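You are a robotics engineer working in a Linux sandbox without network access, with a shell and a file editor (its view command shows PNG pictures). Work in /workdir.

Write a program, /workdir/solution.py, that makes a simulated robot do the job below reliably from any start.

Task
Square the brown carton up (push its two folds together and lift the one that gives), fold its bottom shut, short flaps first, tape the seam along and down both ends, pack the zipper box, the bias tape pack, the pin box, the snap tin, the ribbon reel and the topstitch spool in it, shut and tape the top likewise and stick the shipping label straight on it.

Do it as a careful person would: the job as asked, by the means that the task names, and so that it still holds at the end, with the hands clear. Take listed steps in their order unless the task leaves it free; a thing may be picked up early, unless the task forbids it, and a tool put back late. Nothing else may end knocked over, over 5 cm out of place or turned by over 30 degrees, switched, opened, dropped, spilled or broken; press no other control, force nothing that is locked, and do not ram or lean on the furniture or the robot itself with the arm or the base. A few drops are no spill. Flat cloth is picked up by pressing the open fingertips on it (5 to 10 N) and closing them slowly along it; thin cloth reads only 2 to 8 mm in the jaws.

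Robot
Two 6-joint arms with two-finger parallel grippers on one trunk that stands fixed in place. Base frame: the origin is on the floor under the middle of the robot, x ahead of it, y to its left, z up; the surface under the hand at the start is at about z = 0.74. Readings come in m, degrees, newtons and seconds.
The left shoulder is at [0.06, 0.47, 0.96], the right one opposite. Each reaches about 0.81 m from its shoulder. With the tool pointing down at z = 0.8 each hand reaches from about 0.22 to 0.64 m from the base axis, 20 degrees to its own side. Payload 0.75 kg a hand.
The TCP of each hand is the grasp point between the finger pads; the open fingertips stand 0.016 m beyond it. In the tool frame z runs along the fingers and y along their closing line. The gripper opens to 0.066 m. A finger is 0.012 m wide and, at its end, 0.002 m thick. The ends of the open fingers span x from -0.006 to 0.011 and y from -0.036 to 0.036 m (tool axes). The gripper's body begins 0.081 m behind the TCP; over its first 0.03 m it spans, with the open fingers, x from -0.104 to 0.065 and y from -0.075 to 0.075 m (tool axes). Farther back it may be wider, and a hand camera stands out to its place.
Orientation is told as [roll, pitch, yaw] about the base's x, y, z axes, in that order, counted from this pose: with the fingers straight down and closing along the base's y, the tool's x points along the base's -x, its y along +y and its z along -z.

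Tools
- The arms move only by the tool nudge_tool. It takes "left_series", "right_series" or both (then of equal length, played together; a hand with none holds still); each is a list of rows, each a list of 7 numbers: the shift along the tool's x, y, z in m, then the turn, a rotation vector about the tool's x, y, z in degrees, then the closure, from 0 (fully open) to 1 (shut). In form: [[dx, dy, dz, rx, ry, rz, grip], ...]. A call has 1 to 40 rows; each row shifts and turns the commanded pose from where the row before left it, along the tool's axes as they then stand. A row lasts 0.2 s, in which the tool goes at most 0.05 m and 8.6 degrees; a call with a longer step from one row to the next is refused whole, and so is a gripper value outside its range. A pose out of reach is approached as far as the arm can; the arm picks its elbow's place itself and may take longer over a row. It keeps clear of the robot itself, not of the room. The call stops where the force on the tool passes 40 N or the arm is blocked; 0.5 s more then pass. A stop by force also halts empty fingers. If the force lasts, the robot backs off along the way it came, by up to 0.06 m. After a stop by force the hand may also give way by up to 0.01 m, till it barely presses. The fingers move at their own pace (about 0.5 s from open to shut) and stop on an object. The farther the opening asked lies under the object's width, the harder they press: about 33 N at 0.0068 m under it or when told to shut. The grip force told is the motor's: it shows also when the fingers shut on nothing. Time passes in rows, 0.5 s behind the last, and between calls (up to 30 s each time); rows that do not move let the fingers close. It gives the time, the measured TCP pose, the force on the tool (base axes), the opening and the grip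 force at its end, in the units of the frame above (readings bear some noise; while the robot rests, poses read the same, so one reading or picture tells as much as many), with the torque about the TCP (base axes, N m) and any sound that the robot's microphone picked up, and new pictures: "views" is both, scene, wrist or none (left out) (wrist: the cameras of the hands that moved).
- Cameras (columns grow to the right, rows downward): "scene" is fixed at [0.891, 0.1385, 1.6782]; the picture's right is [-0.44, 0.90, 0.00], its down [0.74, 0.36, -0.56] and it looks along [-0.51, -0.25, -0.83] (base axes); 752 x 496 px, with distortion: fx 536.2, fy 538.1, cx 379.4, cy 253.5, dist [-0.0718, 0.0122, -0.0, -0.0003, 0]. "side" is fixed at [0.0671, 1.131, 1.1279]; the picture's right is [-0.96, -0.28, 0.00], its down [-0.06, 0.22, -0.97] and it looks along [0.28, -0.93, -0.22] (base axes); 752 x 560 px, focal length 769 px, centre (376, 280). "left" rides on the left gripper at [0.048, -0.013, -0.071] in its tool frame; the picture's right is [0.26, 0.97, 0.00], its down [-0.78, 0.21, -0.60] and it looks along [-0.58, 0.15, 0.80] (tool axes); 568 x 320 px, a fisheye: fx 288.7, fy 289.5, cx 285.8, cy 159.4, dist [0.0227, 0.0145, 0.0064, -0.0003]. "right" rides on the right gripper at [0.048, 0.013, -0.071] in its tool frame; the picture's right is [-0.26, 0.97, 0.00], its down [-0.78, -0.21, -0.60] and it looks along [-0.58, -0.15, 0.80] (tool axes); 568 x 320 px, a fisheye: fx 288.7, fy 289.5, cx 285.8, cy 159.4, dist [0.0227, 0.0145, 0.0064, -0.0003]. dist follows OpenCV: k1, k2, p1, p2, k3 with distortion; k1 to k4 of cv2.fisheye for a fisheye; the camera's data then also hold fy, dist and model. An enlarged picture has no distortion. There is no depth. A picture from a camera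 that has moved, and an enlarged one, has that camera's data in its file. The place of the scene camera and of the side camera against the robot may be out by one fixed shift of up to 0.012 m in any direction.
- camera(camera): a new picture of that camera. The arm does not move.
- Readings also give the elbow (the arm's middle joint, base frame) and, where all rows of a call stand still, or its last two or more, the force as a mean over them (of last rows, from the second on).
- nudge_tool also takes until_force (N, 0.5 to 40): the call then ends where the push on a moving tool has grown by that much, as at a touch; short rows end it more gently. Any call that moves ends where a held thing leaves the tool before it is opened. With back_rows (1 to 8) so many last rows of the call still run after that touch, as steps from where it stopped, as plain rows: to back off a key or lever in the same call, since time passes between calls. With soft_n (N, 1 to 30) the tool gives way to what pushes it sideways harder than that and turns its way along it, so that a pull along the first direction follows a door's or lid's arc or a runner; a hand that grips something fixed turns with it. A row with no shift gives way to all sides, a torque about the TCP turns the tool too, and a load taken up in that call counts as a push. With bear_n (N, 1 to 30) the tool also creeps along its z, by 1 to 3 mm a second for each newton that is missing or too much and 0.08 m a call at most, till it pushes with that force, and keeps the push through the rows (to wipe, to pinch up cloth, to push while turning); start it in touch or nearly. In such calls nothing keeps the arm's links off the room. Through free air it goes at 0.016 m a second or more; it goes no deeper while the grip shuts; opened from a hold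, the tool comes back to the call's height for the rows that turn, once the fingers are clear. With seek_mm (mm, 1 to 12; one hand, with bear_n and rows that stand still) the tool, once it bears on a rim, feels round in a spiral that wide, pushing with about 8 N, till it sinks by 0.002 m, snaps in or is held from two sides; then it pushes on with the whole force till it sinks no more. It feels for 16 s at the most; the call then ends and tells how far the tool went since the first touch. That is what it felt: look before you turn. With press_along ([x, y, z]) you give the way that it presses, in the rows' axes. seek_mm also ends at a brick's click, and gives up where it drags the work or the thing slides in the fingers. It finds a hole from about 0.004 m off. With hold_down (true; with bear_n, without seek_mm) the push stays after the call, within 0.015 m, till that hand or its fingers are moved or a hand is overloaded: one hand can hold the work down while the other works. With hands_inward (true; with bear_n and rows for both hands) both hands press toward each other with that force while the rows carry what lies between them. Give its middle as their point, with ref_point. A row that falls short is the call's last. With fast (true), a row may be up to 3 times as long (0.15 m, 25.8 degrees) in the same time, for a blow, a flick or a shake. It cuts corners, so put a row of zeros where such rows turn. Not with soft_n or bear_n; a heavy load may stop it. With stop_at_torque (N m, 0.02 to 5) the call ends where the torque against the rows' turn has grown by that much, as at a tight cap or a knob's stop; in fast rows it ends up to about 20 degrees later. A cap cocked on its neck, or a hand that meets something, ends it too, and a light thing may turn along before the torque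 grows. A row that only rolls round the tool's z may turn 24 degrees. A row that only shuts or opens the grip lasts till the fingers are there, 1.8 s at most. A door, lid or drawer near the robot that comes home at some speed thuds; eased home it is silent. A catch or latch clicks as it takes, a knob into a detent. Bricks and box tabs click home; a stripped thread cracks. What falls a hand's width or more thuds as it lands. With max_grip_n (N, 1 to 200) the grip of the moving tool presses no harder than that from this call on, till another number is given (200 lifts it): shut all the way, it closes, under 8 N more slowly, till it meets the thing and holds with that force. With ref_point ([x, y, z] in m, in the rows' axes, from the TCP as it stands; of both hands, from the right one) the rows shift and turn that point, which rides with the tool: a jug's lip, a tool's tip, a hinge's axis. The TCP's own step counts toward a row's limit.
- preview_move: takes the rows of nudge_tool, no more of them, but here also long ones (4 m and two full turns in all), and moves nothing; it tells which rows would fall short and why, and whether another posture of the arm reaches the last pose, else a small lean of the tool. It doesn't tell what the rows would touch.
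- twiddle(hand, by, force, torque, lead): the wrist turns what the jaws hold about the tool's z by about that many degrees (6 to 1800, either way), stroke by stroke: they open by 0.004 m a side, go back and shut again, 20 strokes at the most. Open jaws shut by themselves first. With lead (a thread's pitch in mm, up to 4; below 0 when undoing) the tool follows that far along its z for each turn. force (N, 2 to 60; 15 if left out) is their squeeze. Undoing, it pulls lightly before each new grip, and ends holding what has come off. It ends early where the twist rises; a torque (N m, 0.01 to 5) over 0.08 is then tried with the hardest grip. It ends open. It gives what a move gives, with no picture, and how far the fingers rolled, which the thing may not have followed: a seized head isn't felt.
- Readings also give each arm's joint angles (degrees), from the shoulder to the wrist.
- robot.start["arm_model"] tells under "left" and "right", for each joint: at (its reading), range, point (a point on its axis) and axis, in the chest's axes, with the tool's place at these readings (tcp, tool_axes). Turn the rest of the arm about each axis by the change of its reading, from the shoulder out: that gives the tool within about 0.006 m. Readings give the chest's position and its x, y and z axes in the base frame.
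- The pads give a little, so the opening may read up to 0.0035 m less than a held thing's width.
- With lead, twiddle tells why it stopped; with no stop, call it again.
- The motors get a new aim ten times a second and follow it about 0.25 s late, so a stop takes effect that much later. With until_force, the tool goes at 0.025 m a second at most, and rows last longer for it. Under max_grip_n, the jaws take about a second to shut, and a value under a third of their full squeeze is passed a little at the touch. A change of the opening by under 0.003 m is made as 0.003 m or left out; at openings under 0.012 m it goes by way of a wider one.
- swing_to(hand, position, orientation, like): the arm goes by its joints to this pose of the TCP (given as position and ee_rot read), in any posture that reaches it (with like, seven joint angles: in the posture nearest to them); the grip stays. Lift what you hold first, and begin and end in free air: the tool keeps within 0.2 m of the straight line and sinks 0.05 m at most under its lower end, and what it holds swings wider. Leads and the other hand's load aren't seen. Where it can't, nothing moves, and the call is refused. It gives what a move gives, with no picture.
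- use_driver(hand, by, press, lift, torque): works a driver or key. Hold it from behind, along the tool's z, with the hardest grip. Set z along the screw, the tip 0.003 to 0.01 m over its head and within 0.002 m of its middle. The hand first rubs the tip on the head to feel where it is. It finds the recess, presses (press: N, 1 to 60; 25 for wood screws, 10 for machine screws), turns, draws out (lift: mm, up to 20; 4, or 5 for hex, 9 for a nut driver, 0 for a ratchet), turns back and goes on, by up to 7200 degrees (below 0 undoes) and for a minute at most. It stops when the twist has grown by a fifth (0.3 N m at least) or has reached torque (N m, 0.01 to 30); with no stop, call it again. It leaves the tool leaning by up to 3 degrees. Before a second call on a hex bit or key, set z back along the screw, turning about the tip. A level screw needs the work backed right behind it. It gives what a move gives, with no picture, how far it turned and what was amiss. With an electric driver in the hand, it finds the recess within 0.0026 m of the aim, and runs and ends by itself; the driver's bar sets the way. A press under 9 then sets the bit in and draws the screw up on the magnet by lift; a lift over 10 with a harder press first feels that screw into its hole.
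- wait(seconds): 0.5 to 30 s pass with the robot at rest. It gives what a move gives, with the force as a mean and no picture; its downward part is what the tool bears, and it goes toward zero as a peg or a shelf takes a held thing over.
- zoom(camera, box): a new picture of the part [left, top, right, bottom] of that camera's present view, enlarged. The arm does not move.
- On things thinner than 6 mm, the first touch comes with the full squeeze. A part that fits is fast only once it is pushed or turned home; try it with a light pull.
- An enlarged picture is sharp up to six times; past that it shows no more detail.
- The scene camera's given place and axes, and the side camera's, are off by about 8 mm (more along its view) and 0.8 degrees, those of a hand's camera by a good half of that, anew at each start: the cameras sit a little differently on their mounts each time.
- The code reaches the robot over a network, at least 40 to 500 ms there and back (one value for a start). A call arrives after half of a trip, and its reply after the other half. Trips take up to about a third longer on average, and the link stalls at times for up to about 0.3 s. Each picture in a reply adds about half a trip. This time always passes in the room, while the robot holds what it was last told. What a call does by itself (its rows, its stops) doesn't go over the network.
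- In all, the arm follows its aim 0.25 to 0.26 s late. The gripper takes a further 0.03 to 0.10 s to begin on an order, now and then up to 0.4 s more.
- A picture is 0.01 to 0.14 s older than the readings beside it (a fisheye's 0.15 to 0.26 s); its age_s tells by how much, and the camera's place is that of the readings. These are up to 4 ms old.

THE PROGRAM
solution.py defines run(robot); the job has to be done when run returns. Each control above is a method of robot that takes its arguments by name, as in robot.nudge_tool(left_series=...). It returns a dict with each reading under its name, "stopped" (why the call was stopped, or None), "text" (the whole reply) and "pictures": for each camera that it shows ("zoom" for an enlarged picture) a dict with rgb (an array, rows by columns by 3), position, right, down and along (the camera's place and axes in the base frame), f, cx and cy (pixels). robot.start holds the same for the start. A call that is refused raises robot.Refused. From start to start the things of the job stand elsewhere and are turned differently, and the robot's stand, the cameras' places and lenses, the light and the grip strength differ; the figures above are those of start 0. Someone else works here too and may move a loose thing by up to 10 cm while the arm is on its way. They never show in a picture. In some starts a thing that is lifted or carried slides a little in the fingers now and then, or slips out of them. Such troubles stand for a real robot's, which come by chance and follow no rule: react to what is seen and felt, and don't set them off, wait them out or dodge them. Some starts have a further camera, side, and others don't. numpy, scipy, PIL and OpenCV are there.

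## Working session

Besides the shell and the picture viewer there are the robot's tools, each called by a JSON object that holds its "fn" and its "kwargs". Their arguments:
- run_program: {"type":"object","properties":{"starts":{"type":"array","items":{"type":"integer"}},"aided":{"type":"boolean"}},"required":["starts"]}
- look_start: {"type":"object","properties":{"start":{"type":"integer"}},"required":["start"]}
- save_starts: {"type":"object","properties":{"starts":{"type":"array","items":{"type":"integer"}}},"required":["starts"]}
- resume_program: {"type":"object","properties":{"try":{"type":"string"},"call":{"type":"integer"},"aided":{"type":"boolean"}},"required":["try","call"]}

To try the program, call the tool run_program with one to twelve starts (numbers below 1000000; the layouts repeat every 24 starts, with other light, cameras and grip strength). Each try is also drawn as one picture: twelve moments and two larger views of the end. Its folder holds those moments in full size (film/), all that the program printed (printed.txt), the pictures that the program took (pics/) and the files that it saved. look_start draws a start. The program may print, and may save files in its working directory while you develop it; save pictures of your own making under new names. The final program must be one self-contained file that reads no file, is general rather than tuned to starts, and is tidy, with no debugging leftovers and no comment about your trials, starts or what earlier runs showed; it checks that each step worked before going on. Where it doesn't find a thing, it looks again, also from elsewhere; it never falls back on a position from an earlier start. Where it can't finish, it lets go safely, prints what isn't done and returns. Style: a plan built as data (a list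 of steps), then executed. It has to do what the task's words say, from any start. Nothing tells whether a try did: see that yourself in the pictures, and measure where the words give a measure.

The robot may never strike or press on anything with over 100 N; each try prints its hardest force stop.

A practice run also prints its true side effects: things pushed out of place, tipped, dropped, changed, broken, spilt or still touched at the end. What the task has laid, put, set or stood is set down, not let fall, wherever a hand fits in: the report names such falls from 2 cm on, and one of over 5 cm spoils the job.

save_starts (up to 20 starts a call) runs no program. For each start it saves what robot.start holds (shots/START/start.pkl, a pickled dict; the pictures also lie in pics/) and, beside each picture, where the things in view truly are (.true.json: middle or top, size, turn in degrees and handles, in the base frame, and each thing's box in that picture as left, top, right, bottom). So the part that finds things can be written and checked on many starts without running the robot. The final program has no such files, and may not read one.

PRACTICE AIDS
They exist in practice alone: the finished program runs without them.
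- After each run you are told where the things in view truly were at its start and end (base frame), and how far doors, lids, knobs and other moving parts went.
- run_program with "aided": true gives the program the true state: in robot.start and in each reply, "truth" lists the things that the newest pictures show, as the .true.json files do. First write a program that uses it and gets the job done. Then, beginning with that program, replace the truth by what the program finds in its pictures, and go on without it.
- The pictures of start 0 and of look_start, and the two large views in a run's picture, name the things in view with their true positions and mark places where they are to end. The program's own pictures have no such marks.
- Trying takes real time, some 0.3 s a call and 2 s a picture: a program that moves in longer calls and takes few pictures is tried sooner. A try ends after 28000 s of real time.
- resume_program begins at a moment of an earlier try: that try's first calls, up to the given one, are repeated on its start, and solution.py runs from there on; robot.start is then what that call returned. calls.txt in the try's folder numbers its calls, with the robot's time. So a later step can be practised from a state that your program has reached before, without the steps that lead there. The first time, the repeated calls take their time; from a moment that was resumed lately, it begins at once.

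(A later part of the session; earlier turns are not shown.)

```bash
cd /workdir && sed -n 1,460p dev/job.py
```

```text
from eyes import *

# ---------------------------------------------------------------- the things of the job

TIP, SHUT_BLADE, OPEN_BLADE = vec(0, 0, 0.016), vec(0, -0.002, 0.016), vec(0, -0.0355, 0.016)
HALF_LENGTH, HALF_WIDTH, FLAP = 0.122, 0.087, 0.083
FLAT_EDGE, LEFT_FOLD, RIGHT_FOLD = 0.1355, -0.12, 0.29
BOTTOM_UP, UPRIGHT = 0.185, 0.101

SIZES = {'zipper box': (0.095, 0.044, 0.028), 'bias tape pack': (0.08, 0.05, 0.022),
         'pin box': (0.072, 0.046, 0.024), 'snap tin': (0.054, 0.054, 0.03),
         'ribbon reel': (0.052, 0.052, 0.028), 'topstitch spool': (0.039, 0.039, 0.056)}
ITEM_GRIP, FULL_GRIP = 12, 200

# Where each item stands in the carton, clear of the short flaps' swing; the hand's lean there; how far off its middle
# it is held; and how far it is slid toward the robot at the end, pushing its neighbour along.
SLOTS = {'pin box': (vec(0.033, -0.029, 0.007), 5, 0.023, 0), 'snap tin': (vec(0.028, 0.022, 0.007), 14, 0, 0.02),
         'ribbon reel': (vec(-0.025, 0.051, 0.007), 22, 0, 0), 'bias tape pack': (vec(-0.028, -0.026, 0.007), 5, 0.02, 0),
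         'zipper box': (vec(-0.014, -0.029, 0.031), 6, 0.018, 0), 'topstitch spool': (vec(-0.013, 0.053, 0.035), 18, 0, 0)}

GUN_GRIP, GUN_ROLLER, GUN_NOSE = vec(-0.05, -0.017, -0.005), vec(0.141, -0.05, 0), vec(0.153, -0.05, -0.029)
GUN_PARTS = [((0.0365, 0.0095, -0.029), (0.106, 0.106, 0.058)), ((-0.085, -0.017, -0.029), (0.14, 0.024, 0.047))]
GUN_TO_TOOL = np.diag([1.0, -1.0, -1.0])
GUN_UPRIGHT = rot(Z * -90) @ rot(Y * 90)
GUN_BEARING, GUN_REACH = -8.0, 0.47

FEEDER_MIDDLE, FEEDER_SIZE = vec(0.014, 0, -0.075), (0.144, 0.12, 0.076)


def at(place, R, point, grip=None):
    """The waypoint that brings a point of the tool to a place."""
    return place - R @ point, R, grip


def closure(width):
    return float(np.clip(1 - width / OPENING, 0, 1))


def hand_points(opening):
    """Points of the fingers and the gripper's body that come nearest to things beside the work."""
    fingers = [(x, side * (opening / 2 + 0.003 + min(0.035, 0.47 * back)), 0.016 - back)
               for back in (0, 0.015, 0.03, 0.05, 0.075) for side in (1, -1)
               for x in (max(-0.03, -0.006 - 0.4 * back), min(0.03, 0.011 + 0.4 * back))]
    cube = [(0.066, y, z) for y in (-0.026, 0, 0.026) for z in (-0.062, -0.09)]
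    rail = [(x, y, -0.081) for x in (-0.03, 0.03) for y in (-0.075, -0.04, 0, 0.04, 0.075)]
    return np.array(fingers + cube + rail + [(-0.11, y, -0.098) for y in (-0.024, 0.024)])


BENCH = Frame((0.435, -0.15, TABLE), -47.0)
HAND_OVER = Frame((0.335, 0.069, TABLE), 43.0)
LEFT_ASIDE, RIGHT_ASIDE = (vec(0.34, 0.28, 0.98), attitude(-30, 0)), (vec(0.33, -0.33, 1.02), attitude(25, 10))
OVERLOOKS = (((0.4, 0.15), (0.42, -0.2), 10), ((0.57, 0.17), (0.57, -0.15), 10), ((0.42, 0.5), (0.47, -0.55), 10),
             ((0.52, 0.33), (0.5, -0.42), -15), ((0.36, 0.02), (0.36, -0.35), 40), ((0.6, 0.0), (0.36, -0.62), 20))
SPARE_SPOTS = [vec(x, y, TABLE) for x in (0.36, 0.39, 0.42, 0.45) for y in np.arange(0.24, 0.73, 0.02)]
NEAR, FAR, LONG, SHORT = 0, 2, (0, 2), (1, 3)


class Job:
    def __init__(self, rig, eyes):
        self.rig, self.eyes = rig, eyes
        self.left, self.right = rig.left, rig.right
        self.items, self.spare_spots = {}, []
        self.flat, self.shear = None, 2.0
        self.label = self.gun = self.gun_home = None
        self.carton, self.rim, self.flaps = BENCH, None, np.zeros(4)
        self.roller, self.aside = GUN_TO_TOOL.T @ (GUN_ROLLER - GUN_GRIP), 0.0

    def flap_point(self, across, side, angle, radius, along=0.0, off=0.0):
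        """A point on a flap that is folded inward by an angle, `off` beyond its middle plane."""
        half, rim = (HALF_WIDTH, self.rim) if across else (HALF_LENGTH, self.rim - 0.004)
        out = side * (half - radius * sind(angle) - off * cosd(angle))
        height = rim + 0.002 + radius * cosd(angle) - off * sind(angle)
        return self.carton(along, out, height) if across else self.carton(out, along, height)

    def feeder_clearance(self, points):
        return Frame(self.label(*FEEDER_MIDDLE), self.label.yaw).clearance(FEEDER_SIZE, points)

    # ------------------------------------------------------------ looking

    def view(self, **views):
        """Points the hands' cameras, each given as (target, heading, elevation, distance), past the open fingers."""
        poses = {}
        for side, (target, heading, elevation, distance) in views.items():
            for step in range(8):
                down = elevation - 3 * step
                ray = rot(Z * heading) @ vec(cosd(down), 0, -sind(down))
                poses[side] = at(target - ray * (distance + 0.015 * step), attitude(heading, 68 - down),
                                 vec(0.048, 0, -0.071), 0)
                if self.rig.arms[side].reaches(*poses[side][:2]):
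                    break
        self.rig.swing(**poses)

    def overlooks(self):
        """Looks over both tables, from one place after another."""
        self.rise()
        for left, right, heading in OVERLOOKS:
            self.view(left=(vec(*left, TABLE), -heading, 66, 0.42), right=(vec(*right, TABLE), heading, 66, 0.42))
            yield self.eyes.take(*SIDES)

    def survey(self):
        pictures, places = [], {}
        for count, pair in enumerate(self.overlooks(), 1):
            pictures += pair
            if count == 3:
                self.flat, self.shear = self.eyes.flat(pictures, None, (2,))
            if count >= 3 and len(places := self.eyes.layout(pictures)) == len(SHAPES):
                break
        else:
            raise Setback('not found: ' + ', '.join(name for name in SHAPES if name not in places))
        self.gun, self.label, self.items = places.pop('tape gun'), places.pop('label'), places
        self.spare_spots = [spot for spot in SPARE_SPOTS if self.eyes.is_bare(pictures, spot, 0.05)]
        self.look_at_flat()

    def find(self, name):
        """Looks for an item that is not where it was; tells whether it is on a table."""
        for pictures in self.overlooks():
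            if place := self.eyes.thing(pictures, name):
                self.items[name] = place
                return not (self.rim and beyond(self.carton.local(place.origin), 0, HALF_LENGTH, HALF_WIDTH) < 0)
        return False

    def rise(self):
        """Lifts hands that are low straight up, as far as they reach."""
        for side, arm in self.rig.arms.items():
            heights = [z for z in np.arange(1.0, arm.p[2], -0.02) if arm.reaches(vec(*arm.p[:2], z), arm.R)]
            if heights:
                self.rig.move(**{side: (vec(*arm.p[:2], heights[0]),)}, speed=0.15)

    def look_at_flat(self):
        middle = self.flat(0.085, 0, 0.02)
        self.view(left=(self.flat(0, 0, 0.02), -50, 48, 0.4), right=(middle, 25, 62, 0.4))
        self.flat, self.shear = self.eyes.flat(self.eyes.take(*SIDES), self.flat, (2, 18, 35, 55, 77))

    def see_carton(self, sides=SIDES, loose=range(4)):
        """Updates the standing carton from where the hands are; `loose` names the flaps that may have moved."""
        pictures = self.eyes.take(*sides)
        self.carton, self.shear, self.flaps = self.eyes.carton(pictures, self.carton, Z * (self.rim - 0.0495), 0, self.flaps,
                                                               90 * (self.rim == UPRIGHT), loose)
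        return pictures

    def look_at_carton(self, loose=range(4)):
        middle = self.carton(0, 0, self.rim / 2 + 0.03)
        self.view(left=(middle, -78, 44, 0.41), right=(middle, 45, 58, 0.39))
        return self.see_carton(SIDES, loose)

    def look_at_tool(self, side, name, place, *view):
        """The gun's or the label's place, from close by."""
        self.view(**{side: (place.origin, *view)})
        if found := self.eyes.thing(self.eyes.take(side), name, place):
            return found
        raise Setback(f'the {name} is not in its place')

    # ------------------------------------------------------------ items

    @staticmethod
    def grasp_height(name):
        height = SIZES[name][2]
        return min(height, 0.85 * height + 0.003)

    def best_grasp(self, side, name):
        """The heading, lean, sideways lean and opening that reach an item with the most room; None if none does."""
        arm, item, (length, width, _) = self.rig.arms[side], self.items[name], SIZES[name]
        place = item(0, 0, self.grasp_height(name))
        bearing = np.degrees(np.arctan2(*(place - arm.shoulder)[1::-1]))
        turns = range(-80, 81, 10) if length == width else [wrap(item.yaw - bearing, 180)]
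        options = sorted((0.15 * lean + 0.4 * abs(roll) + 0.02 * abs(turn) + 300 * (0.022 - spare), turn, lean, roll, spare)
                         for turn in turns for lean in range(0, 46, 5) for roll in (0, 5, -5, 10, -10)
                         for spare in (0.022, 0.013))
        best, best_score = None, -np.inf
        for cost, turn, lean, roll, spare in options:
            if 12 - cost < best_score:
                break
            R = attitude(bearing + turn, lean) @ rot(X * roll)
            if arm.slack(place, R) < 0.004 or arm.slack(place + Z * 0.12 - R[:, 2] * 0.02, R) < 0:
                continue
            hand = place + hand_points(min(OPENING, width + spare)) @ R.T
            points = np.vstack([hand, hand + Z * 0.035 - R[:, 2] * 0.01])
            room = min([0.012, self.feeder_clearance(points)] +
                       [other.clearance(SIZES[key], points) for key, other in self.items.items() if key != name])
            score = 1000 * (room + 2 * min(room, 0)) - cost
            if score > best_score:
                best, best_score = (bearing + turn, lean, roll, width + spare), score
        return best

    def holds(self, side, width):
        return -0.008 < self.rig.arms[side].width - width < 0.006

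    def grasp_for(self, side, name, lean):
        """How to take an item: with a lean given, as it lies on the hand-over spot."""
        item, (length, width, _) = self.items[name], SIZES[name]
        turn = (length != width) * wrap(item.yaw - HAND_OVER.yaw, 180)
        if lean is None and (grasp := self.best_grasp(side, name)):
            return grasp
        if lean is not None and item.gap(HAND_OVER) < 0.025 and abs(turn) < 20:
            return HAND_OVER.yaw + turn, lean, 0, OPENING
        raise Setback(f'the {name} is out of reach')

    def still_there(self, side, name, within):
        """Looks at an item from where the hand is; tells whether it lies where it was seen before."""
        before, seen = self.items[name], self.eyes.thing(self.eyes.take(side), name, self.items[name])
        self.items[name] = seen or before
        return seen and seen.gap(before) < within

    def try_pick(self, side, name, lean, offset):
        """Looks at an item from close by and grips it. Returns the tool's axes against the item's, or None."""
        def gripping(lift=0.0):
            item = self.items[name]
            frame = Frame(item.origin, heading + (length != width) * wrap(item.yaw - heading, 180))
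            R = frame.R @ held
            return frame(offset, 0, self.grasp_height(name) + lift) - R[:, 2] * 0.25 * min(lift, 0.08), R

        arm, (length, width, _) = self.rig.arms[side], SIZES[name]
        heading, tilt, _, _ = self.grasp_for(side, name, lean)
        self.view(**{side: (self.items[name](0, 0, SIZES[name][2]), heading, 64 - tilt / 2, 0.21)})
        if (seen := self.still_there(side, name, 0.025)) is None and not self.find(name):
            raise Setback(f'the {name} is nowhere to be seen')
        if not seen:
            return None
        heading, tilt, roll, opening = self.grasp_for(side, name, lean)
        held = attitude(0, tilt) @ rot(X * roll)
        self.rig.move(**{side: [gripping(0.07), gripping(0.032)]}, speed=0.15, rest=1)
        if self.still_there(side, name, 0.012):
            self.rig.move(**{side: [(*gripping(0.028), closure(opening)), gripping()]}, speed=0.08)
            self.rig.move(**{side: (None, None, 1)}, rest=4, free=(), max_grip_n=ITEM_GRIP)
            self.eyes.note(f'shut {arm.width:.4f}')
            for lift, speed in ((0.02, 0.06), (0.1, 0.15)):
                if self.holds(side, width):
                    self.rig.move(**{side: gripping(lift)}, speed=speed, free=())
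            if self.holds(side, width):
                return held
            self.eyes.note(f'missed {arm.width:.4f}')
            self.rig.move(**{side: (None, None, closure(opening))}, rest=2, free=())
        self.rig.move(**{side: (vec(*arm.goal[0][:2], TABLE + 0.13),)})
        return None

    def pick(self, side, name, lean=None, offset=0.0):
        """Takes an item from the table; with a lean given, from the hand-over spot."""
        for _ in range(6):
            held = self.try_pick(side, name, lean, offset)
            if held is not None:
                return held
        raise Setback(f'the {name} could not be picked up')

    def put(self, side, way_in, R):
        """Sets a held item down at the end of a way, and leaves by it. Tells whether it was still held."""
        arm, way = self.rig.arms[side], [(place, R) for place in way_in]
        self.rig.move(**{side: way[:-2]}, speed=0.15)
        self.rig.move(**{side: [way[-2], (way_in[-1] - Z * 0.002, R)]}, speed=0.06, free=())
        held = arm.width > 0.012
        self.eyes.note(f'put {arm.width:.4f} lag {(arm.p - arm.goal[0])[2]:.4f}')
        self.rig.move(**{side: (None, None, closure(arm.width + 0.009) if held else 1)}, rest=3, free=())
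        self.rig.move(**{side: [(way_in[-1] + Z * 0.03, R)] + way[-3::-1]}, speed=0.12)
        return held

    def shift(self, side, name, spot):
        """Moves an item to another spot of the table."""
        held, arm = self.pick(side, name), self.rig.arms[side]
        length, width, _ = SIZES[name]
        place = spot(0, 0, self.grasp_height(name))
        bearing = np.degrees(np.arctan2(*(place - arm.shoulder)[1::-1]))
        heading = bearing if length == width and held[0, 2] > sind(18) else spot.yaw
        R = rot(Z * heading) @ held
        self.rig.swing(**{side: (place + Z * 0.11, R)})
        if not self.put(side, [place + Z * 0.11, place + Z * 0.035, place + Z * 0.01, place], R):
            self.find(name)
            raise Setback(f'the {name} slipped from the fingers')
        self.items[name] = Frame(spot.origin, heading)

    def in_the_way(self, name):
        item, (length, width, _) = self.items[name], SIZES[name]
        extent = (length * abs(sind(item.yaw)) + width * abs(cosd(item.yaw)) if length != width else width) / 2
        return item.origin[1] - extent < (0.18 if item.origin[0] < 0.4 else 0.14)

    def bring(self, name, spot):
        """The left hand takes an item to a spot; the right one passes on what the left cannot reach."""
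        if self.best_grasp('left', name) is None:
            self.rig.move(left=LEFT_ASIDE)
            self.shift('right', name, HAND_OVER)
        self.rig.move(right=RIGHT_ASIDE)
        self.shift('left', name, spot)

    def spare_spot(self):
        """The bare spot that has most room around it, up to a hand's width; of those, the nearest."""
        def merit(spot):
            room = min(np.linalg.norm(item.origin - spot) for item in self.items.values())
            return min(room, self.feeder_clearance(spot[None] + Z * 0.03), 0.13) - 0.1 * spot[1] - 0.05 * spot[0]

        if not self.spare_spots:
            raise Setback('there is no room to set things aside')
        return Frame(max(self.spare_spots, key=merit), 0)

    def clear_table(self):
        """Sets aside the items that lie where the carton is worked on."""
        while names := list(filter(self.in_the_way, self.items)):
            name = min(names, key=lambda key: (self.best_grasp('left', key) is None, HAND_OVER.gap(self.items[key])))
            self.bring(name, self.spare_spot())

    def pack(self, name):
        slot, lean, offset, slide = SLOTS[name]
        self.bring(name, HAND_OVER)
        self.rig.move(left=LEFT_ASIDE)
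        height = self.grasp_height(name)
        over = (HAND_OVER.origin + vec(-0.015, -0.03, 0.225 + height), attitude(HAND_OVER.yaw, max(lean, 20)))
        self.rig.move(right=over)
        self.pick('right', name, max(lean, 13), offset)
        self.rig.move(right=over, free=())
        place = slot + vec(0, offset, height)
        way_in = [self.carton(0, place[1], 0.225 + height), self.carton(*place + vec(0, slide, 0.048)),
                  self.carton(*place + vec(0, slide, 0.004)), self.carton(*place)]
        self.put('right', way_in, attitude(self.carton.yaw + 90, lean))
        self.view(right=(self.carton(0, 0, 0.04), HAND_OVER.yaw, 68, 0.3))
        pictures = self.see_carton(['right'], ())
        inside = self.eyes.thing(pictures, name, Frame(self.carton(*slot), self.carton.yaw + 90))
        if not (inside and inside.gap(self.carton) < 0.1) and self.find(name):
            raise Setback(f'the {name} is not in the carton')
        del self.items[name]

    # ------------------------------------------------------------ the flat carton

    @staticmethod
    def on_ledge(flat, y, z):
        R = flat.R @ attitude(np.interp(flat.origin[1], (-0.19, -0.11), (68, 80)), 40, 90)
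        return at(flat(-0.02, y - FLAT_EDGE, z), R, SHUT_BLADE, 1)

    @staticmethod
    def scooping(flat, angle, radius, z):
        place = flat(0.12 + radius * cosd(angle), -0.03, z + radius * sind(angle))
        return at(place, flat.R @ attitude(180, 45, 90), OPEN_BLADE, 0)

    def room_at(self, flat):
        """The least room that the hands and the opening carton have with the carton lying there."""
        reach = min(self.left.slack(*self.on_ledge(flat, 0.019, -0.006)[:2]),
                    self.right.slack(*self.scooping(flat, 145, 0.157, 0)[:2]))
        outline = flat.local(np.array([self.label(x, y, 0) for x in np.linspace(-0.058, 0.086, 13) for y in (-0.06, 0.06)]))
        wall = (LEFT_FOLD - outline[:, 0]) * sind(42) - outline[:, 2] * cosd(42)
        feeder = np.maximum(wall, outline[:, 1] - FLAT_EDGE).min()
        place, R, _ = self.scooping(flat, 0, 0.185, 0)
        hand = place + hand_points(OPENING) @ R.T
        gun = min(Frame(self.gun(*middle), self.gun.yaw).clearance(size, hand) for middle, size in GUN_PARTS)
        far = max(flat(x, FLAT_EDGE, 0)[0] for x in (LEFT_FOLD, RIGHT_FOLD))
        place, R, _ = self.on_ledge(flat, -0.017, 0)
        return min(reach + 0.004, feeder, gun, flat(0, -FLAT_EDGE, 0)[0] - 0.33, (place - HAND * R[:, 2])[0] - 0.245, 0.67 - far,
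                   -0.04 - flat.origin[1], (flat.yaw + 118) / 400, (-80 - flat.yaw) / 400)

    def pressing(self, flat, x, grip, lift=0.0):
        """The right fingertips on a point of the flat carton's middle line, or over it."""
        place = flat(x, 0, 0.011 if grip == 0 else 0.008)
        out = (place - self.right.shoulder)[:2]
        reach = np.linalg.norm(out)
        R = attitude(np.degrees(np.arctan2(out[1], out[0])), np.interp(reach, (0.45, 0.72), (10, 35)))
        return at(place + Z * (lift or -np.interp(reach, (0.35, 0.6), (0.004, 0.012))), R, TIP, grip)

    def drag(self, x, end, grip):
        """Carries a point of the flat carton to where it is on `end`."""
        self.rig.move(right=[self.pressing(self.flat, x, grip, lift) for lift in (0.08, 0.02)])
        self.rig.move(right=[self.pressing(self.flat.toward(end, share), x, grip) for share in np.linspace(0, 1, 5)],
                      speed=0.05, rest=1, free=())
        self.rig.move(right=self.pressing(end, x, grip, 0.06), speed=0.08)
        self.flat = end

    def line_up(self):
        """Slides the flat carton to where both hands can work on it: turned by an end, shifted by its middle."""
        places = [Frame((x, y, TABLE), yaw) for x in (0.46, 0.475, 0.49, 0.505) for y in np.arange(-0.23, -0.04, 0.01)
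                  for yaw in (-90, -97, -104, -111)]
        goal = max(places, key=lambda place: min(self.room_at(place), 0.025) - 0.02 * place.gap(self.flat)
                   - 0.00003 * abs(place.yaw - self.flat.yaw))
        for count in range(10):
            self.look_at_flat()
            flat = self.flat
            if self.room_at(flat) > min(self.room_at(goal) - 0.008, 0.006) - 0.001 * count or self.shear > 8:
                return
            yaw = flat.yaw + np.clip(goal.yaw - flat.yaw, -20, 20)
            if abs(yaw - flat.yaw) < 3:
                self.drag(0.085, Frame(goal.origin, flat.yaw), 0)
            else:
                ends = {x: Frame(flat(pivot, 0, 0) - rot(Z * yaw) @ X * pivot, yaw) for x, pivot in ((-0.095, 0.2), (0.22, 0))}
                x = min(ends, key=lambda key: goal.gap(ends[key]))
                self.drag(x, ends[x], 1)
        raise Setback('the flat carton does not slide to its place')

    def touch_table(self, side, pose, point, firmness):
        """Lowers a fingertip step by step until the table holds it back. Returns the height at which it reads there."""
        arm = self.rig.arms[side]
        self.rig.move(**{side: pose(0.025)})
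        for z in np.arange(0.005, -0.02, -0.003):
            self.rig.move(**{side: pose(z)}, speed=0.03, free=())
            height = (arm.p + arm.R @ point)[2] - TABLE
            if height - z > firmness:
                break
        return height

    def push_folds(self):
        def pushing(gap, z):
            return {'left': at(self.flat(LEFT_FOLD - gap, -0.035, z), attitude(-75, 38), TIP, 1),
                    'right': at(self.flat(RIGHT_FOLD + gap, -0.035, z + 0.005), self.flat.R @ attitude(180, 5, 90), TIP, 1)}

        self.rig.swing(**pushing(0.02, 0.12))
        self.rig.move(**pushing(0.02, 0.02))
        self.rig.move(**together([pushing(0.02, 0), pushing(-0.008, 0), pushing(0.02, 0.003), pushing(0.02, 0.1)]),
                      speed=0.05)

    def hold_ledge(self, height):
        """The left fingertips slip over the edge of the lower long flap at this height, and press it on the table.

        Returns how much higher than that flap they came down; None if they hold it."""
        def rest_height():
            return (self.left.p + self.left.R @ SHUT_BLADE)[2] - TABLE - floor

        rig, flat, steadied = self.rig, self.flat, self.shear < 10
        rig.swing(left=self.on_ledge(flat, -0.017, 0.1), right=self.pressing(flat, 0.11, 1, 0.2 - 0.12 * steadied))
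        if steadied:
            rig.move(right=self.pressing(flat, 0.11, 1, 0.02))
            rig.move(right=self.pressing(flat, 0.11, 1), speed=0.05, free=())
        floor = self.touch_table('left', lambda z: self.on_ledge(flat, -0.017, z), SHUT_BLADE, 0.007)
        before = self.on_ledge(flat, -0.017, floor + height)
        rig.move(left=before, speed=0.04)
        rig.settle(left=before[:2], within=0.0012)
        rig.move(left=[self.on_ledge(flat, y, floor + z) for y, z in ((0.01, height), (0.013, 0), (0.013, -0.006))],
                 speed=0.03, free=())
        miss = rest_height() - 0.004
        self.eyes.peek(f'floor {floor:.4f} height {height:.4f} landed {rest_height():.4f}')
        if abs(miss) < 0.003:
            rig.move(left=self.on_ledge(flat, 0.013, floor - 0.018), speed=0.03, free=())
        else:
            self.leave_ledge(flat)
        rig.move(right=self.pressing(flat, 0.11, 1, 0.2 - 0.11 * steadied), speed=0.12)
        return None if abs(miss) < 0.003 else miss

    def leave_ledge(self, flat):
        height = (self.left.p + self.left.R @ SHUT_BLADE)[2] - TABLE
        self.rig.move(left=[self.on_ledge(flat, y, height + z) for y, z in ((0.012, 0.004), (-0.025, 0.012))], speed=0.05)
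        self.rig.move(left=self.on_ledge(flat, -0.04, 0.16))

    def lift_fold(self):
        """Lifts the right fold and swings it far over, so that the tube springs back to nearly square."""
        def arc(*angles):
            return [self.scooping(flat, angle, np.interp(angle, (0, 40), (0.156, 0.15)), level) for angle in angles]

        rig, flat, held_at = self.rig, self.flat, self.left.p[2]
        angle = max(0, self.shear - 10)
        rig.swing(right=self.scooping(flat, angle, 0.192, 0.1))
        level = 0 if angle else self.touch_table('right', lambda z: self.scooping(flat, 0, 0.192, z), OPEN_BLADE, 0.003)
        rig.move(right=[self.scooping(flat, angle, 0.192, level)] + arc(angle), speed=0.05, free=())
        for top, speed in ((angle + 14, 0.05), (angle + 40, 0.1), (142, 0.12)):
            rig.move(right=arc(*np.arange(top, angle, -7)[::-1]), speed=speed, free=())
            self.eyes.peek(f'lifted {top} left {self.left.p[2] - held_at:.4f}')
            angle = top
            if not -0.0025 < self.left.p[2] - held_at < 0.006:
                break
        lowest = angle / 4
        rig.move(right=arc(*np.linspace(angle, lowest, 9)), speed=0.12)
        rig.move(right=[self.scooping(flat, lowest, 0.2, 0.005), self.scooping(flat, 35, 0.21, 0.14)], speed=0.15)
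        self.leave_ledge(flat)

    def square_up(self):
        self.line_up()
        self.push_folds()
        height = 0.004
        for _ in range(8):
            self.line_up()
```

```bash
cd /workdir && sed -n 460,900p dev/job.py
```

```text
            self.line_up()
            if self.shear > 66:
                return
            if miss := self.hold_ledge(height + 0.003 * (self.shear > 10)):
                height = np.clip(height - 0.002 * np.sign(miss), 0, 0.009)
            else:
                self.lift_fold()
        raise Setback('the carton is not squared up')

    def pinch(self, *sides):
        """Shuts the jaws on a flap."""
        self.rig.move(**{side: (None, None, 1) for side in sides}, rest=4, free=(), max_grip_n=FULL_GRIP)
        self.eyes.peek('pinched')
        if not all(0.001 < self.rig.arms[side].width < 0.007 for side in sides):
            raise Setback('the jaws missed a flap')

    def stand_up(self):
        """Pinches both short bottom flaps of the lying tube and stands it on the bench, bottom up.

        One flap is bent in between the long ones before letting go, to keep the tube square."""
        def holding(place, tilt, grip, radius=0.055, lift=0.0, steeper=0, fold=5):
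            middle = place(0, 0, lift + FLAT_EDGE * sind(tilt) + 0.089 * cosd(tilt))
            B, share, poses = place.R @ rot(X * -tilt), tilt / 90, {}
            for side, end, bend, spin in (('left', -1, 20 * share, 0), ('right', 1, -fold * share, min(0, 24 * share - 8))):
                F = rot(Z * end * bend)
                poses[side] = (middle + B @ (vec(end * HALF_LENGTH, -0.05, 0.01) - F @ Y * radius),
                               B @ F @ attitude(90, 77 + 6 * share - steeper, spin), grip)
            return poses

        rig = self.rig
        self.look_at_flat()
        start = Frame(self.flat(0.099 * cosd(self.shear) / sind(self.shear), 0, 0), self.flat.yaw)
        rig.swing(**holding(start, 25, 0, 0.14, 0.03))
        rig.move(**holding(start, 0, 0, 0.112, 0.01, steeper=7))
        rig.move(**holding(start, 0, 0), speed=0.08)
        self.pinch(*SIDES)
        path = [holding(Frame(start.toward(BENCH, share).origin, start.toward(BENCH, share ** 2).yaw), 90 * share, 1,
                        lift=0.015) for share in np.linspace(0, 1, 12)]
        rig.move(**together(path), speed=0.1, spin=25, free=())
        rig.move(**holding(BENCH, 90, 1, lift=-0.003), speed=0.04, rest=2, free=())
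        rig.move(right=[holding(BENCH, 90, 1, fold=fold)['right'] for fold in (15, 30, 45, 45, 30, 20)], speed=0.1, spin=25,
                 free=())
        rig.move(**holding(BENCH, 90, 0.4, fold=20), rest=3)
        rig.move(**holding(BENCH, 90, 0.4, 0.115, steeper=-8, fold=20), speed=0.1)
        self.carton, self.rim, self.flaps = BENCH, BOTTOM_UP, vec(0, 18, 0, -5)

    # ------------------------------------------------------------ flaps

    def fold_short_flaps(self):
        def poses(angle, lift=0.0):
            lean = np.interp(angle, (0, 90, 120), (38, 28, 18))
            aside = np.interp(angle, (0, 70), (20, 3))
            R = {'left': self.carton.R @ attitude(0, lean, -90),
                 'right': self.carton.R @ rot(Y * (lean - 12)) @ attitude(90, aside)}
            return {side: at(self.flap_point(False, end, angle, 0.055) + Z * lift, R[side], TIP, 1)
                    for side, end in (('left', -1), ('right', 1))}

        self.look_at_carton()
        self.rig.swing(**poses(-40, 0.08))
        self.rig.move(**poses(-40))
        self.rig.move(**together([poses(angle) for angle in (-10, 20, 45, 70, 90, 115)]), speed=0.1, free=())
        self.rig.move(**together([poses(angle) for angle in (90, 65, 40)] + [poses(20, 0.06)]), speed=0.12)
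        self.flaps[list(SHORT)] = 57
        self.look_at_carton()
        if self.flaps[list(SHORT)].min() < 40:
            raise Setback('a short flap did not fold')

    def crease(self, end, narrowest):
        """Squeezes a short flap toward the inside of its wall."""
        def jaws(inside, height, width):
            place = self.carton(end * (0.12 - inside + width / 2), 0.012, self.rim + height)
            return at(place, self.carton.R @ attitude(90, 12), TIP, closure(width))

        self.rig.move(right=[jaws(0.045, 0.11, OPENING), jaws(0.045, 0.06, OPENING)])
        self.rig.move(right=jaws(0.045, -0.035, OPENING), speed=0.08, free=())
        closing = [jaws(width / 2 + 0.001, -0.035, width) for width in np.linspace(0.05, narrowest, 4)]
        self.rig.move(right=closing, speed=0.02, rest=3, free=(), max_grip_n=FULL_GRIP)
        self.eyes.peek('shut')
        self.rig.move(right=jaws(0.04, -0.035, OPENING), rest=2, free=())
        self.rig.move(right=jaws(0.04, 0.11, OPENING), speed=0.12)

    def crease_short_flaps(self):
        """Creases the short flaps until they stay down by themselves."""
        for narrowest in (0.018, 0.012, 0.008, 0.008):
            if self.flaps[list(SHORT)].min() < 85:
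                self.rig.move(left=(vec(0.3, 0.24, 1.05), attitude(-50, 25)))
                for flap, end in zip(SHORT, (1, -1)):
                    if self.flaps[flap] < 85:
                        self.crease(end, narrowest)
                        self.flaps[flap] = 90
                self.look_at_carton()
        if self.flaps[list(SHORT)].min() < 80:
            raise Setback('the short flaps do not stay down')

    def on_seam(self, height):
        """The left hand's open fingertips on both long flaps."""
        return at(self.carton(-0.04, 0, self.rim + height), self.carton.R @ attitude(-13, 40), TIP, 0)

    def fold_long_flaps(self):
        """The right hand holds the near flap while the left folds the far one; the left then holds both down."""
        def far(angle, lead=0.004, lift=0.0):
            R = self.carton.R @ rot(X * np.interp(angle, (-40, 20), (-25, 0))) @ attitude(-13, 40)
            return at(self.flap_point(True, 1, angle, 0.065, -0.03, lead) + Z * lift, R, TIP, 1)

        def near(angle, lead=0.004, lift=0.0):
            R = self.carton.R @ attitude(105, np.interp(angle, (-30, 90), (32, 45)), 90)
            return at(self.flap_point(True, -1, angle, 0.062, 0.035, lead) + Z * lift, R, TIP, 1)

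        def hold(y, height, grip):
            return self.astride(self.carton, y, height, grip)

        def outside(angle, gap, lift=0.0):
            edge = self.flap_point(True, 1, angle, FLAP, -0.03)
            return at(edge + self.carton.R @ vec(0, gap - 0.002, lift - 0.022), far(angle)[1], TIP, 1)

        rig = self.rig
        spread = max(0, -self.flaps[list(LONG)].mean()) * (self.flaps[list(LONG)].mean() < -6)
        reach = HALF_WIDTH + FLAP * sind(spread)
        depth = FLAP * cosd(spread) - 0.008
        rig.swing(left=outside(-spread, 0.025, 0.07), right=hold(0.012 - reach, 0.125, 0))
        rig.move(left=outside(-spread, 0.025), right=hold(0.012 - reach, depth, 0), speed=0.1)
        if spread:
            rig.move(left=[outside(-spread * share, -0.008 * (share < 1)) for share in (1, 0.6, 0.3, 0)],
                     right=[hold(0.033 - HALF_WIDTH - FLAP * sind(spread * share) + 0.008 * (share < 1),
                                 depth + (0.062 - depth) * (1 - share), 0) for share in (1, 0.6, 0.3, 0)],
                     speed=0.06, free=())
        rig.move(right=[hold(0.02 * bool(spread) - HALF_WIDTH, 0.06, 0.5), hold(-HALF_WIDTH, 0.058, 0.8)], speed=0.04, free=())
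        self.pinch('right')
        start, path = self.carton, []
        for share in (0.25, 0.5, 0.75, 1):
            self.carton = start.toward(BENCH, share)
            path.append({'left': outside(0, 0.012), 'right': hold(-HALF_WIDTH, 0.058, 1)})
        rig.move(**together(path), speed=0.06, spin=20, free=())
        rig.move(left=[far(angle) for angle in (0, 20, 40, 60, 75, 90)] + [far(90, 0.024)], speed=0.1, free=())
        rig.move(right=hold(-HALF_WIDTH, 0.058, 0.3), rest=2, free=())
        rig.move(right=hold(-HALF_WIDTH - 0.01, 0.125, 0.3))
        rig.swing(right=near(-50, -0.03, 0.085))
        rig.move(right=near(-50, -0.03, 0.02))
        rig.move(right=[near(angle) for angle in (-30, 0, 20, 40, 60, 75, 90)] + [near(90, 0.016)], speed=0.1, free=())
        self.flaps[:] = 90
        self.eyes.peek('both held')
        self.see_carton(SIDES, LONG)
        rig.move(left=[far(90, -0.004), self.on_seam(0.009)], speed=0.05, rest=2, free=())
        rig.move(left=self.on_seam(-0.02), speed=0.05, free=())
        rig.move(right=[near(angle, -0.004) for angle in (70, 40, 0)])
        self.view(right=(self.carton(0, 0, self.rim / 2 + 0.03), 55, 45, 0.36))
        self.see_carton(SIDES, LONG)
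        if self.flaps.min() < 78:
            raise Setback('the long flaps are not down')

    @staticmethod
    def rolled(place, roll, point, R, grip, lift=0.0):
        """A pose that is fixed to the carton, given from its middle when bottom up, as the carton is rolled over."""
        B = place.R @ rot(X * roll)
        middle = place(0, 0, lift + 0.0945 * abs(cosd(roll)) + 0.089 * abs(sind(roll)))
        return middle + B @ point, B @ R, grip

    def lay_on_side(self):
        """The left hand rolls the carton on its side by the end of a long top flap, which the right one backs."""
        def holding(place, roll, x, grip, lift=0.0):
            return self.rolled(place, roll, vec(x, 0.09, -0.0495), attitude(0, 60), grip, lift)

        def backing(gap, lift=0.0):
            return at(self.carton(HALF_LENGTH + 0.004 + gap, 0.06, 0.088 + lift), self.carton.R @ attitude(152, 45, 90), TIP, 1)

        rig = self.rig
        self.look_at_carton(())
        start = self.carton
        rig.swing(['left'], left=holding(start, 0, -0.2, 0.25, 0.15), right=backing(0.04, 0.15))
        rig.move(left=holding(start, 0, -0.17, 0.25, 0.02), right=backing(0.03))
        rig.move(left=holding(start, 0, -0.15, 0.25), right=backing(-0.004), speed=0.06, free=('left',))
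        rig.move(left=holding(start, 0, -0.098, 0.25), right=backing(-0.012), speed=0.04, free=())
        self.pinch('left')
        rig.move(right=[backing(0.04), backing(0.06, 0.15), (vec(0.45, -0.42, 1.02), attitude(40, 30))])
        rig.move(left=[holding(start.toward(BENCH, share), 90 * share, -0.11, 1, 0.004 * min(1, 8 * share, 8 - 8 * share))
                       for share in np.linspace(0, 1, 13)[1:]], speed=0.1, spin=25, rest=2, free=())
        rig.move(left=(None, None, 0.6), rest=2, free=())
        rig.move(left=holding(BENCH, 90, -0.17, 0.6), speed=0.08)
        rig.move(left=(self.left.p + vec(-0.04, 0.1, 0.06),))

    def set_upright(self):
        """The left hand rolls the carton on its bottom by the free edge of the upper long flap."""
        def holding(place, roll, back, grip, lift=0.0):
            return self.rolled(place, roll, vec(-0.07 - back, HALF_WIDTH, -0.075 - back), rot(X * 180) @ attitude(0, 45),
                               grip, lift)

        rig = self.rig
        self.view(left=(BENCH(0, -0.02, 0.12), -62, 42, 0.41), right=(BENCH(0, -0.02, 0.12), 45, 50, 0.39))
        start = self.eyes.carton(self.eyes.take(*SIDES), BENCH, vec(0, -0.044, 0.089), 90, self.flaps, 0, ())[0]
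        rig.swing(left=holding(start, 90, 0.09, 0.4, 0.04))
        rig.move(left=holding(start, 90, 0.04, 0.4))
        rig.move(left=holding(start, 90, 0, 0.4), speed=0.08)
        self.pinch('left')
        rig.move(left=[holding(start.toward(BENCH, min(1, 3 * share)), 90 + 90 * share ** 1.5, 0, 1, 0.004 * (share < 1))
                       for share in np.linspace(0, 1, 12)[1:]], speed=0.1, spin=25, rest=2, free=())
        rig.move(left=(None, None, 0.6), rest=2, free=())
        rig.move(left=holding(BENCH, 180, 0.06, 0.6), speed=0.08)
        self.carton, self.rim, self.flaps = BENCH, UPRIGHT, vec(0, 0, 0, 10)

    def astride(self, place, y, height, grip):
        """The right hand from above, its jaws across the near long flap."""
        return place(0.02, y, self.rim + height), place.R @ attitude(90, 0, 90), grip

    def centre_carton(self):
        """Slides the open carton back to its place by the near long flap."""
        for _ in range(3):
            self.look_at_carton()
            start = self.carton
            if start.gap(BENCH) < 0.012 and abs(start.yaw - BENCH.yaw) < 3:
                return
            self.rig.swing(right=self.astride(start, -HALF_WIDTH, 0.125, 0.2))
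            self.rig.move(right=self.astride(start, -HALF_WIDTH, 0.058, 0.2), speed=0.1)
            self.pinch('right')
            self.rig.move(right=[self.astride(start.toward(BENCH, share), -HALF_WIDTH, 0.058, 1) for share in (0.5, 1)],
                          speed=0.06, spin=20, rest=1, free=())
            self.rig.move(right=(None, None, 0.4), rest=2, free=())
            self.rig.move(right=self.astride(BENCH, -HALF_WIDTH, 0.125, 0.4))
            self.carton = BENCH
        raise Setback('the carton does not slide to its place')

    def spread_long_flaps(self):
        """Bends the long flaps outward, so that the hand fits into the carton."""
        def hooks(share, off, lift=0.0):
            return {side: at(self.flap_point(True, wall, start - (90 + start) * share, 0.06, -0.01 * wall, off) + Z * lift,
                             self.carton.R @ R, TIP, 1)
                    for side, wall, start, R in (('left', 1, self.flaps[FAR], attitude(-5, 41)),
                                                 ('right', -1, self.flaps[NEAR], attitude(90, 10, 90)))}

        self.rig.swing(**hooks(0, 0.018, 0.06))
        self.rig.move(**hooks(0, 0.018), speed=0.08)
        self.rig.move(**together([hooks(share, -0.004) for share in np.linspace(0, 1, 6)]), speed=0.08, free=())
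        self.rig.move(**together([hooks(share, 0.01) for share in (0.8, 0.55, 0.3)] + [hooks(0.2, 0.01, 0.07)]), speed=0.1)
        self.flaps[list(LONG)] = -46
        self.look_at_carton()
        self.rig.move(left=LEFT_ASIDE)
        if self.flaps[list(LONG)].max() > -35:
            raise Setback('the long flaps do not stay open')

    # ------------------------------------------------------------ tape

    def gun_path(self, gun):
        """From lying in a place to standing on its nose: turned toward the arm, then rolled up."""
        def nose_down(place, G):
            return vec(place[0], place[1], TABLE + (G @ (GUN_GRIP - GUN_NOSE))[2]), G @ GUN_TO_TOOL

        start, end = gun(*GUN_GRIP), self.right.shoulder + rot(Z * GUN_BEARING) @ X * GUN_REACH
        turn = 180 + GUN_BEARING - gun.yaw
        turning = [nose_down(start + (end - start) * share - Y * 0.05 * np.sin(np.pi * share),
                             rot(Z * (gun.yaw + share * turn)) @ rot(Y * min(3, 12 * share)))
                   for share in np.linspace(0, 1, 13)]
        rolling = [nose_down(end, rot(Z * (180 + GUN_BEARING)) @ rot(Y * pitch)) for pitch in np.linspace(3, 90, 12)]
        return turning, rolling

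    def take_gun(self):
        rig = self.rig
        for _ in range(3):
            self.gun = self.look_at_tool('right', 'tape gun', self.gun, self.gun.yaw, 68, 0.3)
            self.gun_home = self.gun_home or self.gun
            place, R = self.gun(*GUN_GRIP), self.gun.R @ GUN_TO_TOOL
            rig.swing(right=(place + Z * 0.12, R, 0))
            rig.move(right=(place + Z * 0.06, R))
            rig.move(right=(place, R), speed=0.08)
            rig.settle(right=(place, R))
            rig.move(right=(None, None, 1), rest=4, free=(), max_grip_n=FULL_GRIP)
            if self.holds('right', 0.022):
                break
            rig.move(right=(None, None, 0), rest=3)
            rig.move(right=(place + Z * 0.12,))
        else:
            raise Setback('the tape gun could not be gripped')
        turning, rolling = self.gun_path(self.gun)
        rig.move(right=turning[1:], speed=0.15, free=())
        self.right.weight, self.right.weight_at = 0.6, vec(0.07, -0.02, 0)
        rig.move(right=rolling[1:], speed=0.15, spin=35, free=())
        rig.move(right=(rolling[-1][0] + Z * (self.rim - 0.08),), speed=0.15, free=())
        if not self.holds('right', 0.022):
            raise Setback('the tape gun slipped from the fingers')

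    def return_gun(self):
        turning, rolling = self.gun_path(self.gun_home)
        place, R = rolling[-1]
        self.rig.move(right=[(vec(0.43, -0.25, TABLE + self.rim + 0.26),), (place + Z * (self.rim - 0.03), R),
                             (place + Z * 0.02, R)], speed=0.15, free=())
        self.rig.move(right=[(p + Z * 0.002, R) for p, R in rolling[::-1]], speed=0.15, spin=35, free=())
        self.right.weight = 0.0
        self.rig.move(right=turning[-2::-1], speed=0.15, free=())
        self.rig.move(right=(None, None, 0), rest=3, free=())
        self.rig.move(right=(self.right.goal[0] + Z * 0.12,))
        self.gun = self.look_at_tool('right', 'tape gun', self.gun_home, self.gun_home.yaw, 68, 0.3)

    def roll(self, x, z, pitch, y=0.0):
        """The roller's middle at a place by the carton's top face, the gun pitched forward by an angle."""
        G = self.carton.R @ rot(Y * pitch) @ GUN_UPRIGHT
        return at(self.carton(x, y + self.aside, self.rim + 0.004 + z), G @ GUN_TO_TOOL, self.roller)

    def steer(self, gain, height=None):
        """The left camera tells how far the roller is beside the seam; a share of that is made up from now on."""
        point = self.carton.local(self.right.p + self.right.R @ self.roller)
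        guess = vec(point[0] + 0.005, 0, point[2] if height is None else self.rim + height)
        seen = self.eyes.roller(self.eyes.take('left'), self.carton, self.rim, guess,
                                self.carton.R.T @ self.right.R @ GUN_TO_TOOL.T)
        if seen is not None:
            self.aside = np.clip(self.aside - gain * seen[1], -0.025, 0.025)

    def dab_wall(self, end, x, back, heights, pitch):
        """Presses the tape on an end wall at each height; the gun twists in the jaws, so the hand rises as it pushes."""
        deeper = 0.0
        for z in heights:
            self.rig.move(right=[self.roll(x + end * back, z - 0.018, pitch), self.roll(x + end * 0.008, z, pitch)],
                          speed=0.055, free=())
            for _ in range(3):
                self.rig.move(right=self.roll(x - end * deeper, z, pitch), speed=0.05, rest=1, free=())
                lag = end * (self.carton.local(self.right.p + self.right.R @ self.roller)[0] - x) + deeper
                self.eyes.peek(f'dab {deeper:.3f} {z:.3f} lag {lag:.3f}')
                deeper = np.clip(deeper + np.clip(0, 0.01 - lag, 0.014 - lag), -0.008, 0.016)
                if lag > 0.0085:
                    break
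            self.rig.move(right=self.roll(x + end * back, z - 0.01, pitch), speed=0.06, free=())

    def lay_tape(self, drift):
        """Up the far end wall, along the seam and down the near one. `drift` is allowed for where no camera sees."""
        rig, self.aside = self.rig, 0.0
        rig.move(right=[self.roll(0.2, 0.03, 0, -0.08), self.roll(0.13, 0.035, 20), self.roll(0.11, 0.035, 40)],
                 speed=0.12, free=())
        self.steer(0.8)
        rig.move(right=[self.roll(0.155, 0.03, 40), self.roll(0.16, -0.022, 45)], speed=0.12, free=())
        self.dab_wall(1, 0.113, 0.03, (-0.022, -0.007, 0.008, 0.02), 45)
        rig.move(right=[self.roll(0.135, 0.04, 43), self.roll(0.112, 0.04, 42)], speed=0.05, free=())
        self.steer(0.8)
        rig.move(right=self.roll(0.111, 0, 36), speed=0.04, free=())
        for x, z, pitch in ((0.1, -0.006, 24), (0.08, -0.008, 8), (0.05, -0.009, -5), (0.02, -0.01, -18)):
            rig.move(right=self.roll(x, z, pitch), speed=0.04, free=())
            self.steer(0.7, 0.016)
        R = self.carton.R @ attitude(-47, 50)
        rig.move(left=[self.on_seam(0.045), at(self.carton(-0.04, 0.06, self.rim + 0.045), R, TIP, 1)], speed=0.08)
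        rig.move(left=at(self.carton(-0.028, 0.062, self.rim - 0.036), R, TIP, 1), speed=0.05, free=())
        self.aside += drift
        rig.move(right=self.roll(-0.05, -0.016, -26), speed=0.04, free=())
        self.eyes.peek('three quarters')
        rig.move(right=[self.roll(-0.11, -0.018, -30), self.roll(-0.135, -0.016, -34)], speed=0.04, free=())
        self.eyes.peek('end')
        self.aside += 0.004
        rig.move(right=[self.roll(-0.15, -0.005, -46), self.roll(-0.155, 0.004, -60)], speed=0.04, free=())
        self.dab_wall(-1, -0.112, 0.04, (0.016, 0, -0.015, -0.03), -60)
        rig.move(right=[self.roll(-0.17, -0.04, -35), self.roll(-0.18, 0.1, -10)], speed=0.08, free=())
        rig.move(left=[at(self.carton(-0.04, 0.08, self.rim + 0.05), R, TIP, 1), (vec(0.42, 0.25, 1.05), R)], speed=0.15)

    def bare_spots(self):
        """How many spots of the seam, and of the end walls below it, are seen without tape."""
        pictures = self.look_at_carton(())
        self.view(right=(self.carton(HALF_LENGTH, 0, self.rim - 0.02), self.carton.yaw + 145, 40, 0.26))
        pictures += self.eyes.take('right')
        across = self.carton.R @ Y
        top = self.eyes.taped(pictures, np.array([self.carton(x, 0, self.rim + 0.004) for x in np.linspace(-0.108, 0.108, 12)]),
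                              across, Z)
        legs = np.array([self.eyes.taped(pictures, np.array([self.carton(end * 0.124, 0, self.rim - z) for z in (0.012, 0.028, 0.044)]),
                                         across, self.carton.R @ X * end) for end in (1, -1)])
        self.eyes.note(f'tape {top.round(1)} legs {legs[0].round(2)} {legs[1].round(2)}')
        return np.sum(top < 0.2) + np.sum(legs < 0.09)

    def tape(self):
        """Tapes the seam that the left hand holds down, and goes over it again where tape is missing."""
        for count, drift in enumerate((0.003, 0.01, -0.005)):
            if count:
                self.rig.swing(left=self.on_seam(0.05))
                self.rig.move(left=self.on_seam(-0.02), speed=0.05, free=())
                self.see_carton(['left'], ())
            self.take_gun()
            self.lay_tape(drift)
            self.return_gun()
            if not (bare := self.bare_spots()):
                return
        if bare > 4:
            raise Setback('the tape does not stick')
        print('Not done: the tape has a gap.')

    # ------------------------------------------------------------ label

    def stick_label(self):
        rig = self.rig
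        label = self.label = self.look_at_tool('left', 'label', self.label, self.label.yaw - 10, 55, 0.24)
        R = attitude(label.yaw, 72, -90)
        rig.swing(left=(label(-0.057, 0, 0.05) - R[:, 2] * 0.06, R, 0.55))
        rig.move(left=(label(-0.085, 0, 0.008), R))
        self.eyes.peek('label', 'left')
        rig.move(left=(label(-0.055, 0, 0.003), R), speed=0.06)
        rig.move(left=(None, None, 1), rest=4, free=(), max_grip_n=FULL_GRIP)
        rig.move(left=[(label(-0.055, 0, 0.03), R), (label(-0.045, 0, 0.07), R), (label(-0.045, 0, 0.14), R)],
                 speed=0.06, free=())
        top = Frame(self.carton(0, 0.036, self.rim + 0.004), self.carton.yaw)
        R = top.R @ attitude(0, 72, -90)
        press = top.R @ attitude(90, 35)
        rig.move(left=(top(-0.042, 0, 0.1), R), speed=0.12)
        self.eyes.peek('over', *SIDES)
        rig.swing(right=at(top(0.04, -0.05, 0.09), press, TIP, 0))
        rig.move(left=(top(-0.042, 0, 0.07), R), speed=0.06)
        rig.move(left=[(top(-0.042, 0, 0.056), R), (top(-0.05, 0, 0.035), R), (top(-0.054, 0, 0.02), R)], speed=0.03)
        rig.move(right=[at(top(0.035, 0, 0.05), press, TIP, 1), at(top(0.035, 0, -0.012), press, TIP, 1)],
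                 speed=0.06, free=())
        rig.move(left=(None, None, 0.75), rest=2)
        rig.move(left=[(top(-0.09, 0, 0.025), R), (top(-0.14, 0.02, 0.08), R)], speed=0.05)
        rig.move(right=at(top(0.035, 0, 0.02), press, TIP, 1), speed=0.06)
        for x in (0.015, -0.005, -0.025, -0.045):
            rig.move(right=[at(top(x, 0, z), press, TIP, 1) for z in (0.02, -0.012, -0.012, 0.02)], speed=0.06)
        rig.move(right=at(top(0, -0.03, 0.1), press, TIP, 1))

    def check_label(self):
        pictures = self.look_at_carton(())
        label = self.eyes.stuck_label(pictures, Frame(self.carton(0, 0.036, self.rim + 0.004), self.carton.yaw))
        if not label or abs(label.yaw - self.carton.yaw) > 10:
            raise Setback('the label is not straight on the carton')

    # ------------------------------------------------------------ after a setback

    def let_go(self):
        """Puts down what the hands hold and draws them back."""
        self.rig.regain()
        if self.right.weight:
            self.rig.move(right=(self.right.p + Z * 0.08,), speed=0.08, free=())
            self.return_gun()
        for side, arm in self.rig.arms.items():
            if arm.grip == 1 and arm.width > 0.012:
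                self.rig.move(**{side: (vec(*arm.p[:2], TABLE + 0.022),)}, until_force=8)
            if arm.grip == 1:
                self.rig.move(**{side: (None, None, closure(arm.width + 0.02))}, rest=3)
            self.rig.move(**{side: (arm.p - 0.06 * arm.R[:, 2],)}, speed=0.08)
        self.rise()


SHUT_AND_TAPE = [('fold_short_flaps',), ('crease_short_flaps',), ('fold_long_flaps',), ('tape',)]
PLAN = [('survey',), ('clear_table',), ('square_up',), ('stand_up',), *SHUT_AND_TAPE,
        ('lay_on_side',), ('set_upright',), ('centre_carton',), ('spread_long_flaps',),
        *[('pack', name) for name in SLOTS], *SHUT_AND_TAPE, ('stick_label',), ('check_label',)]
```

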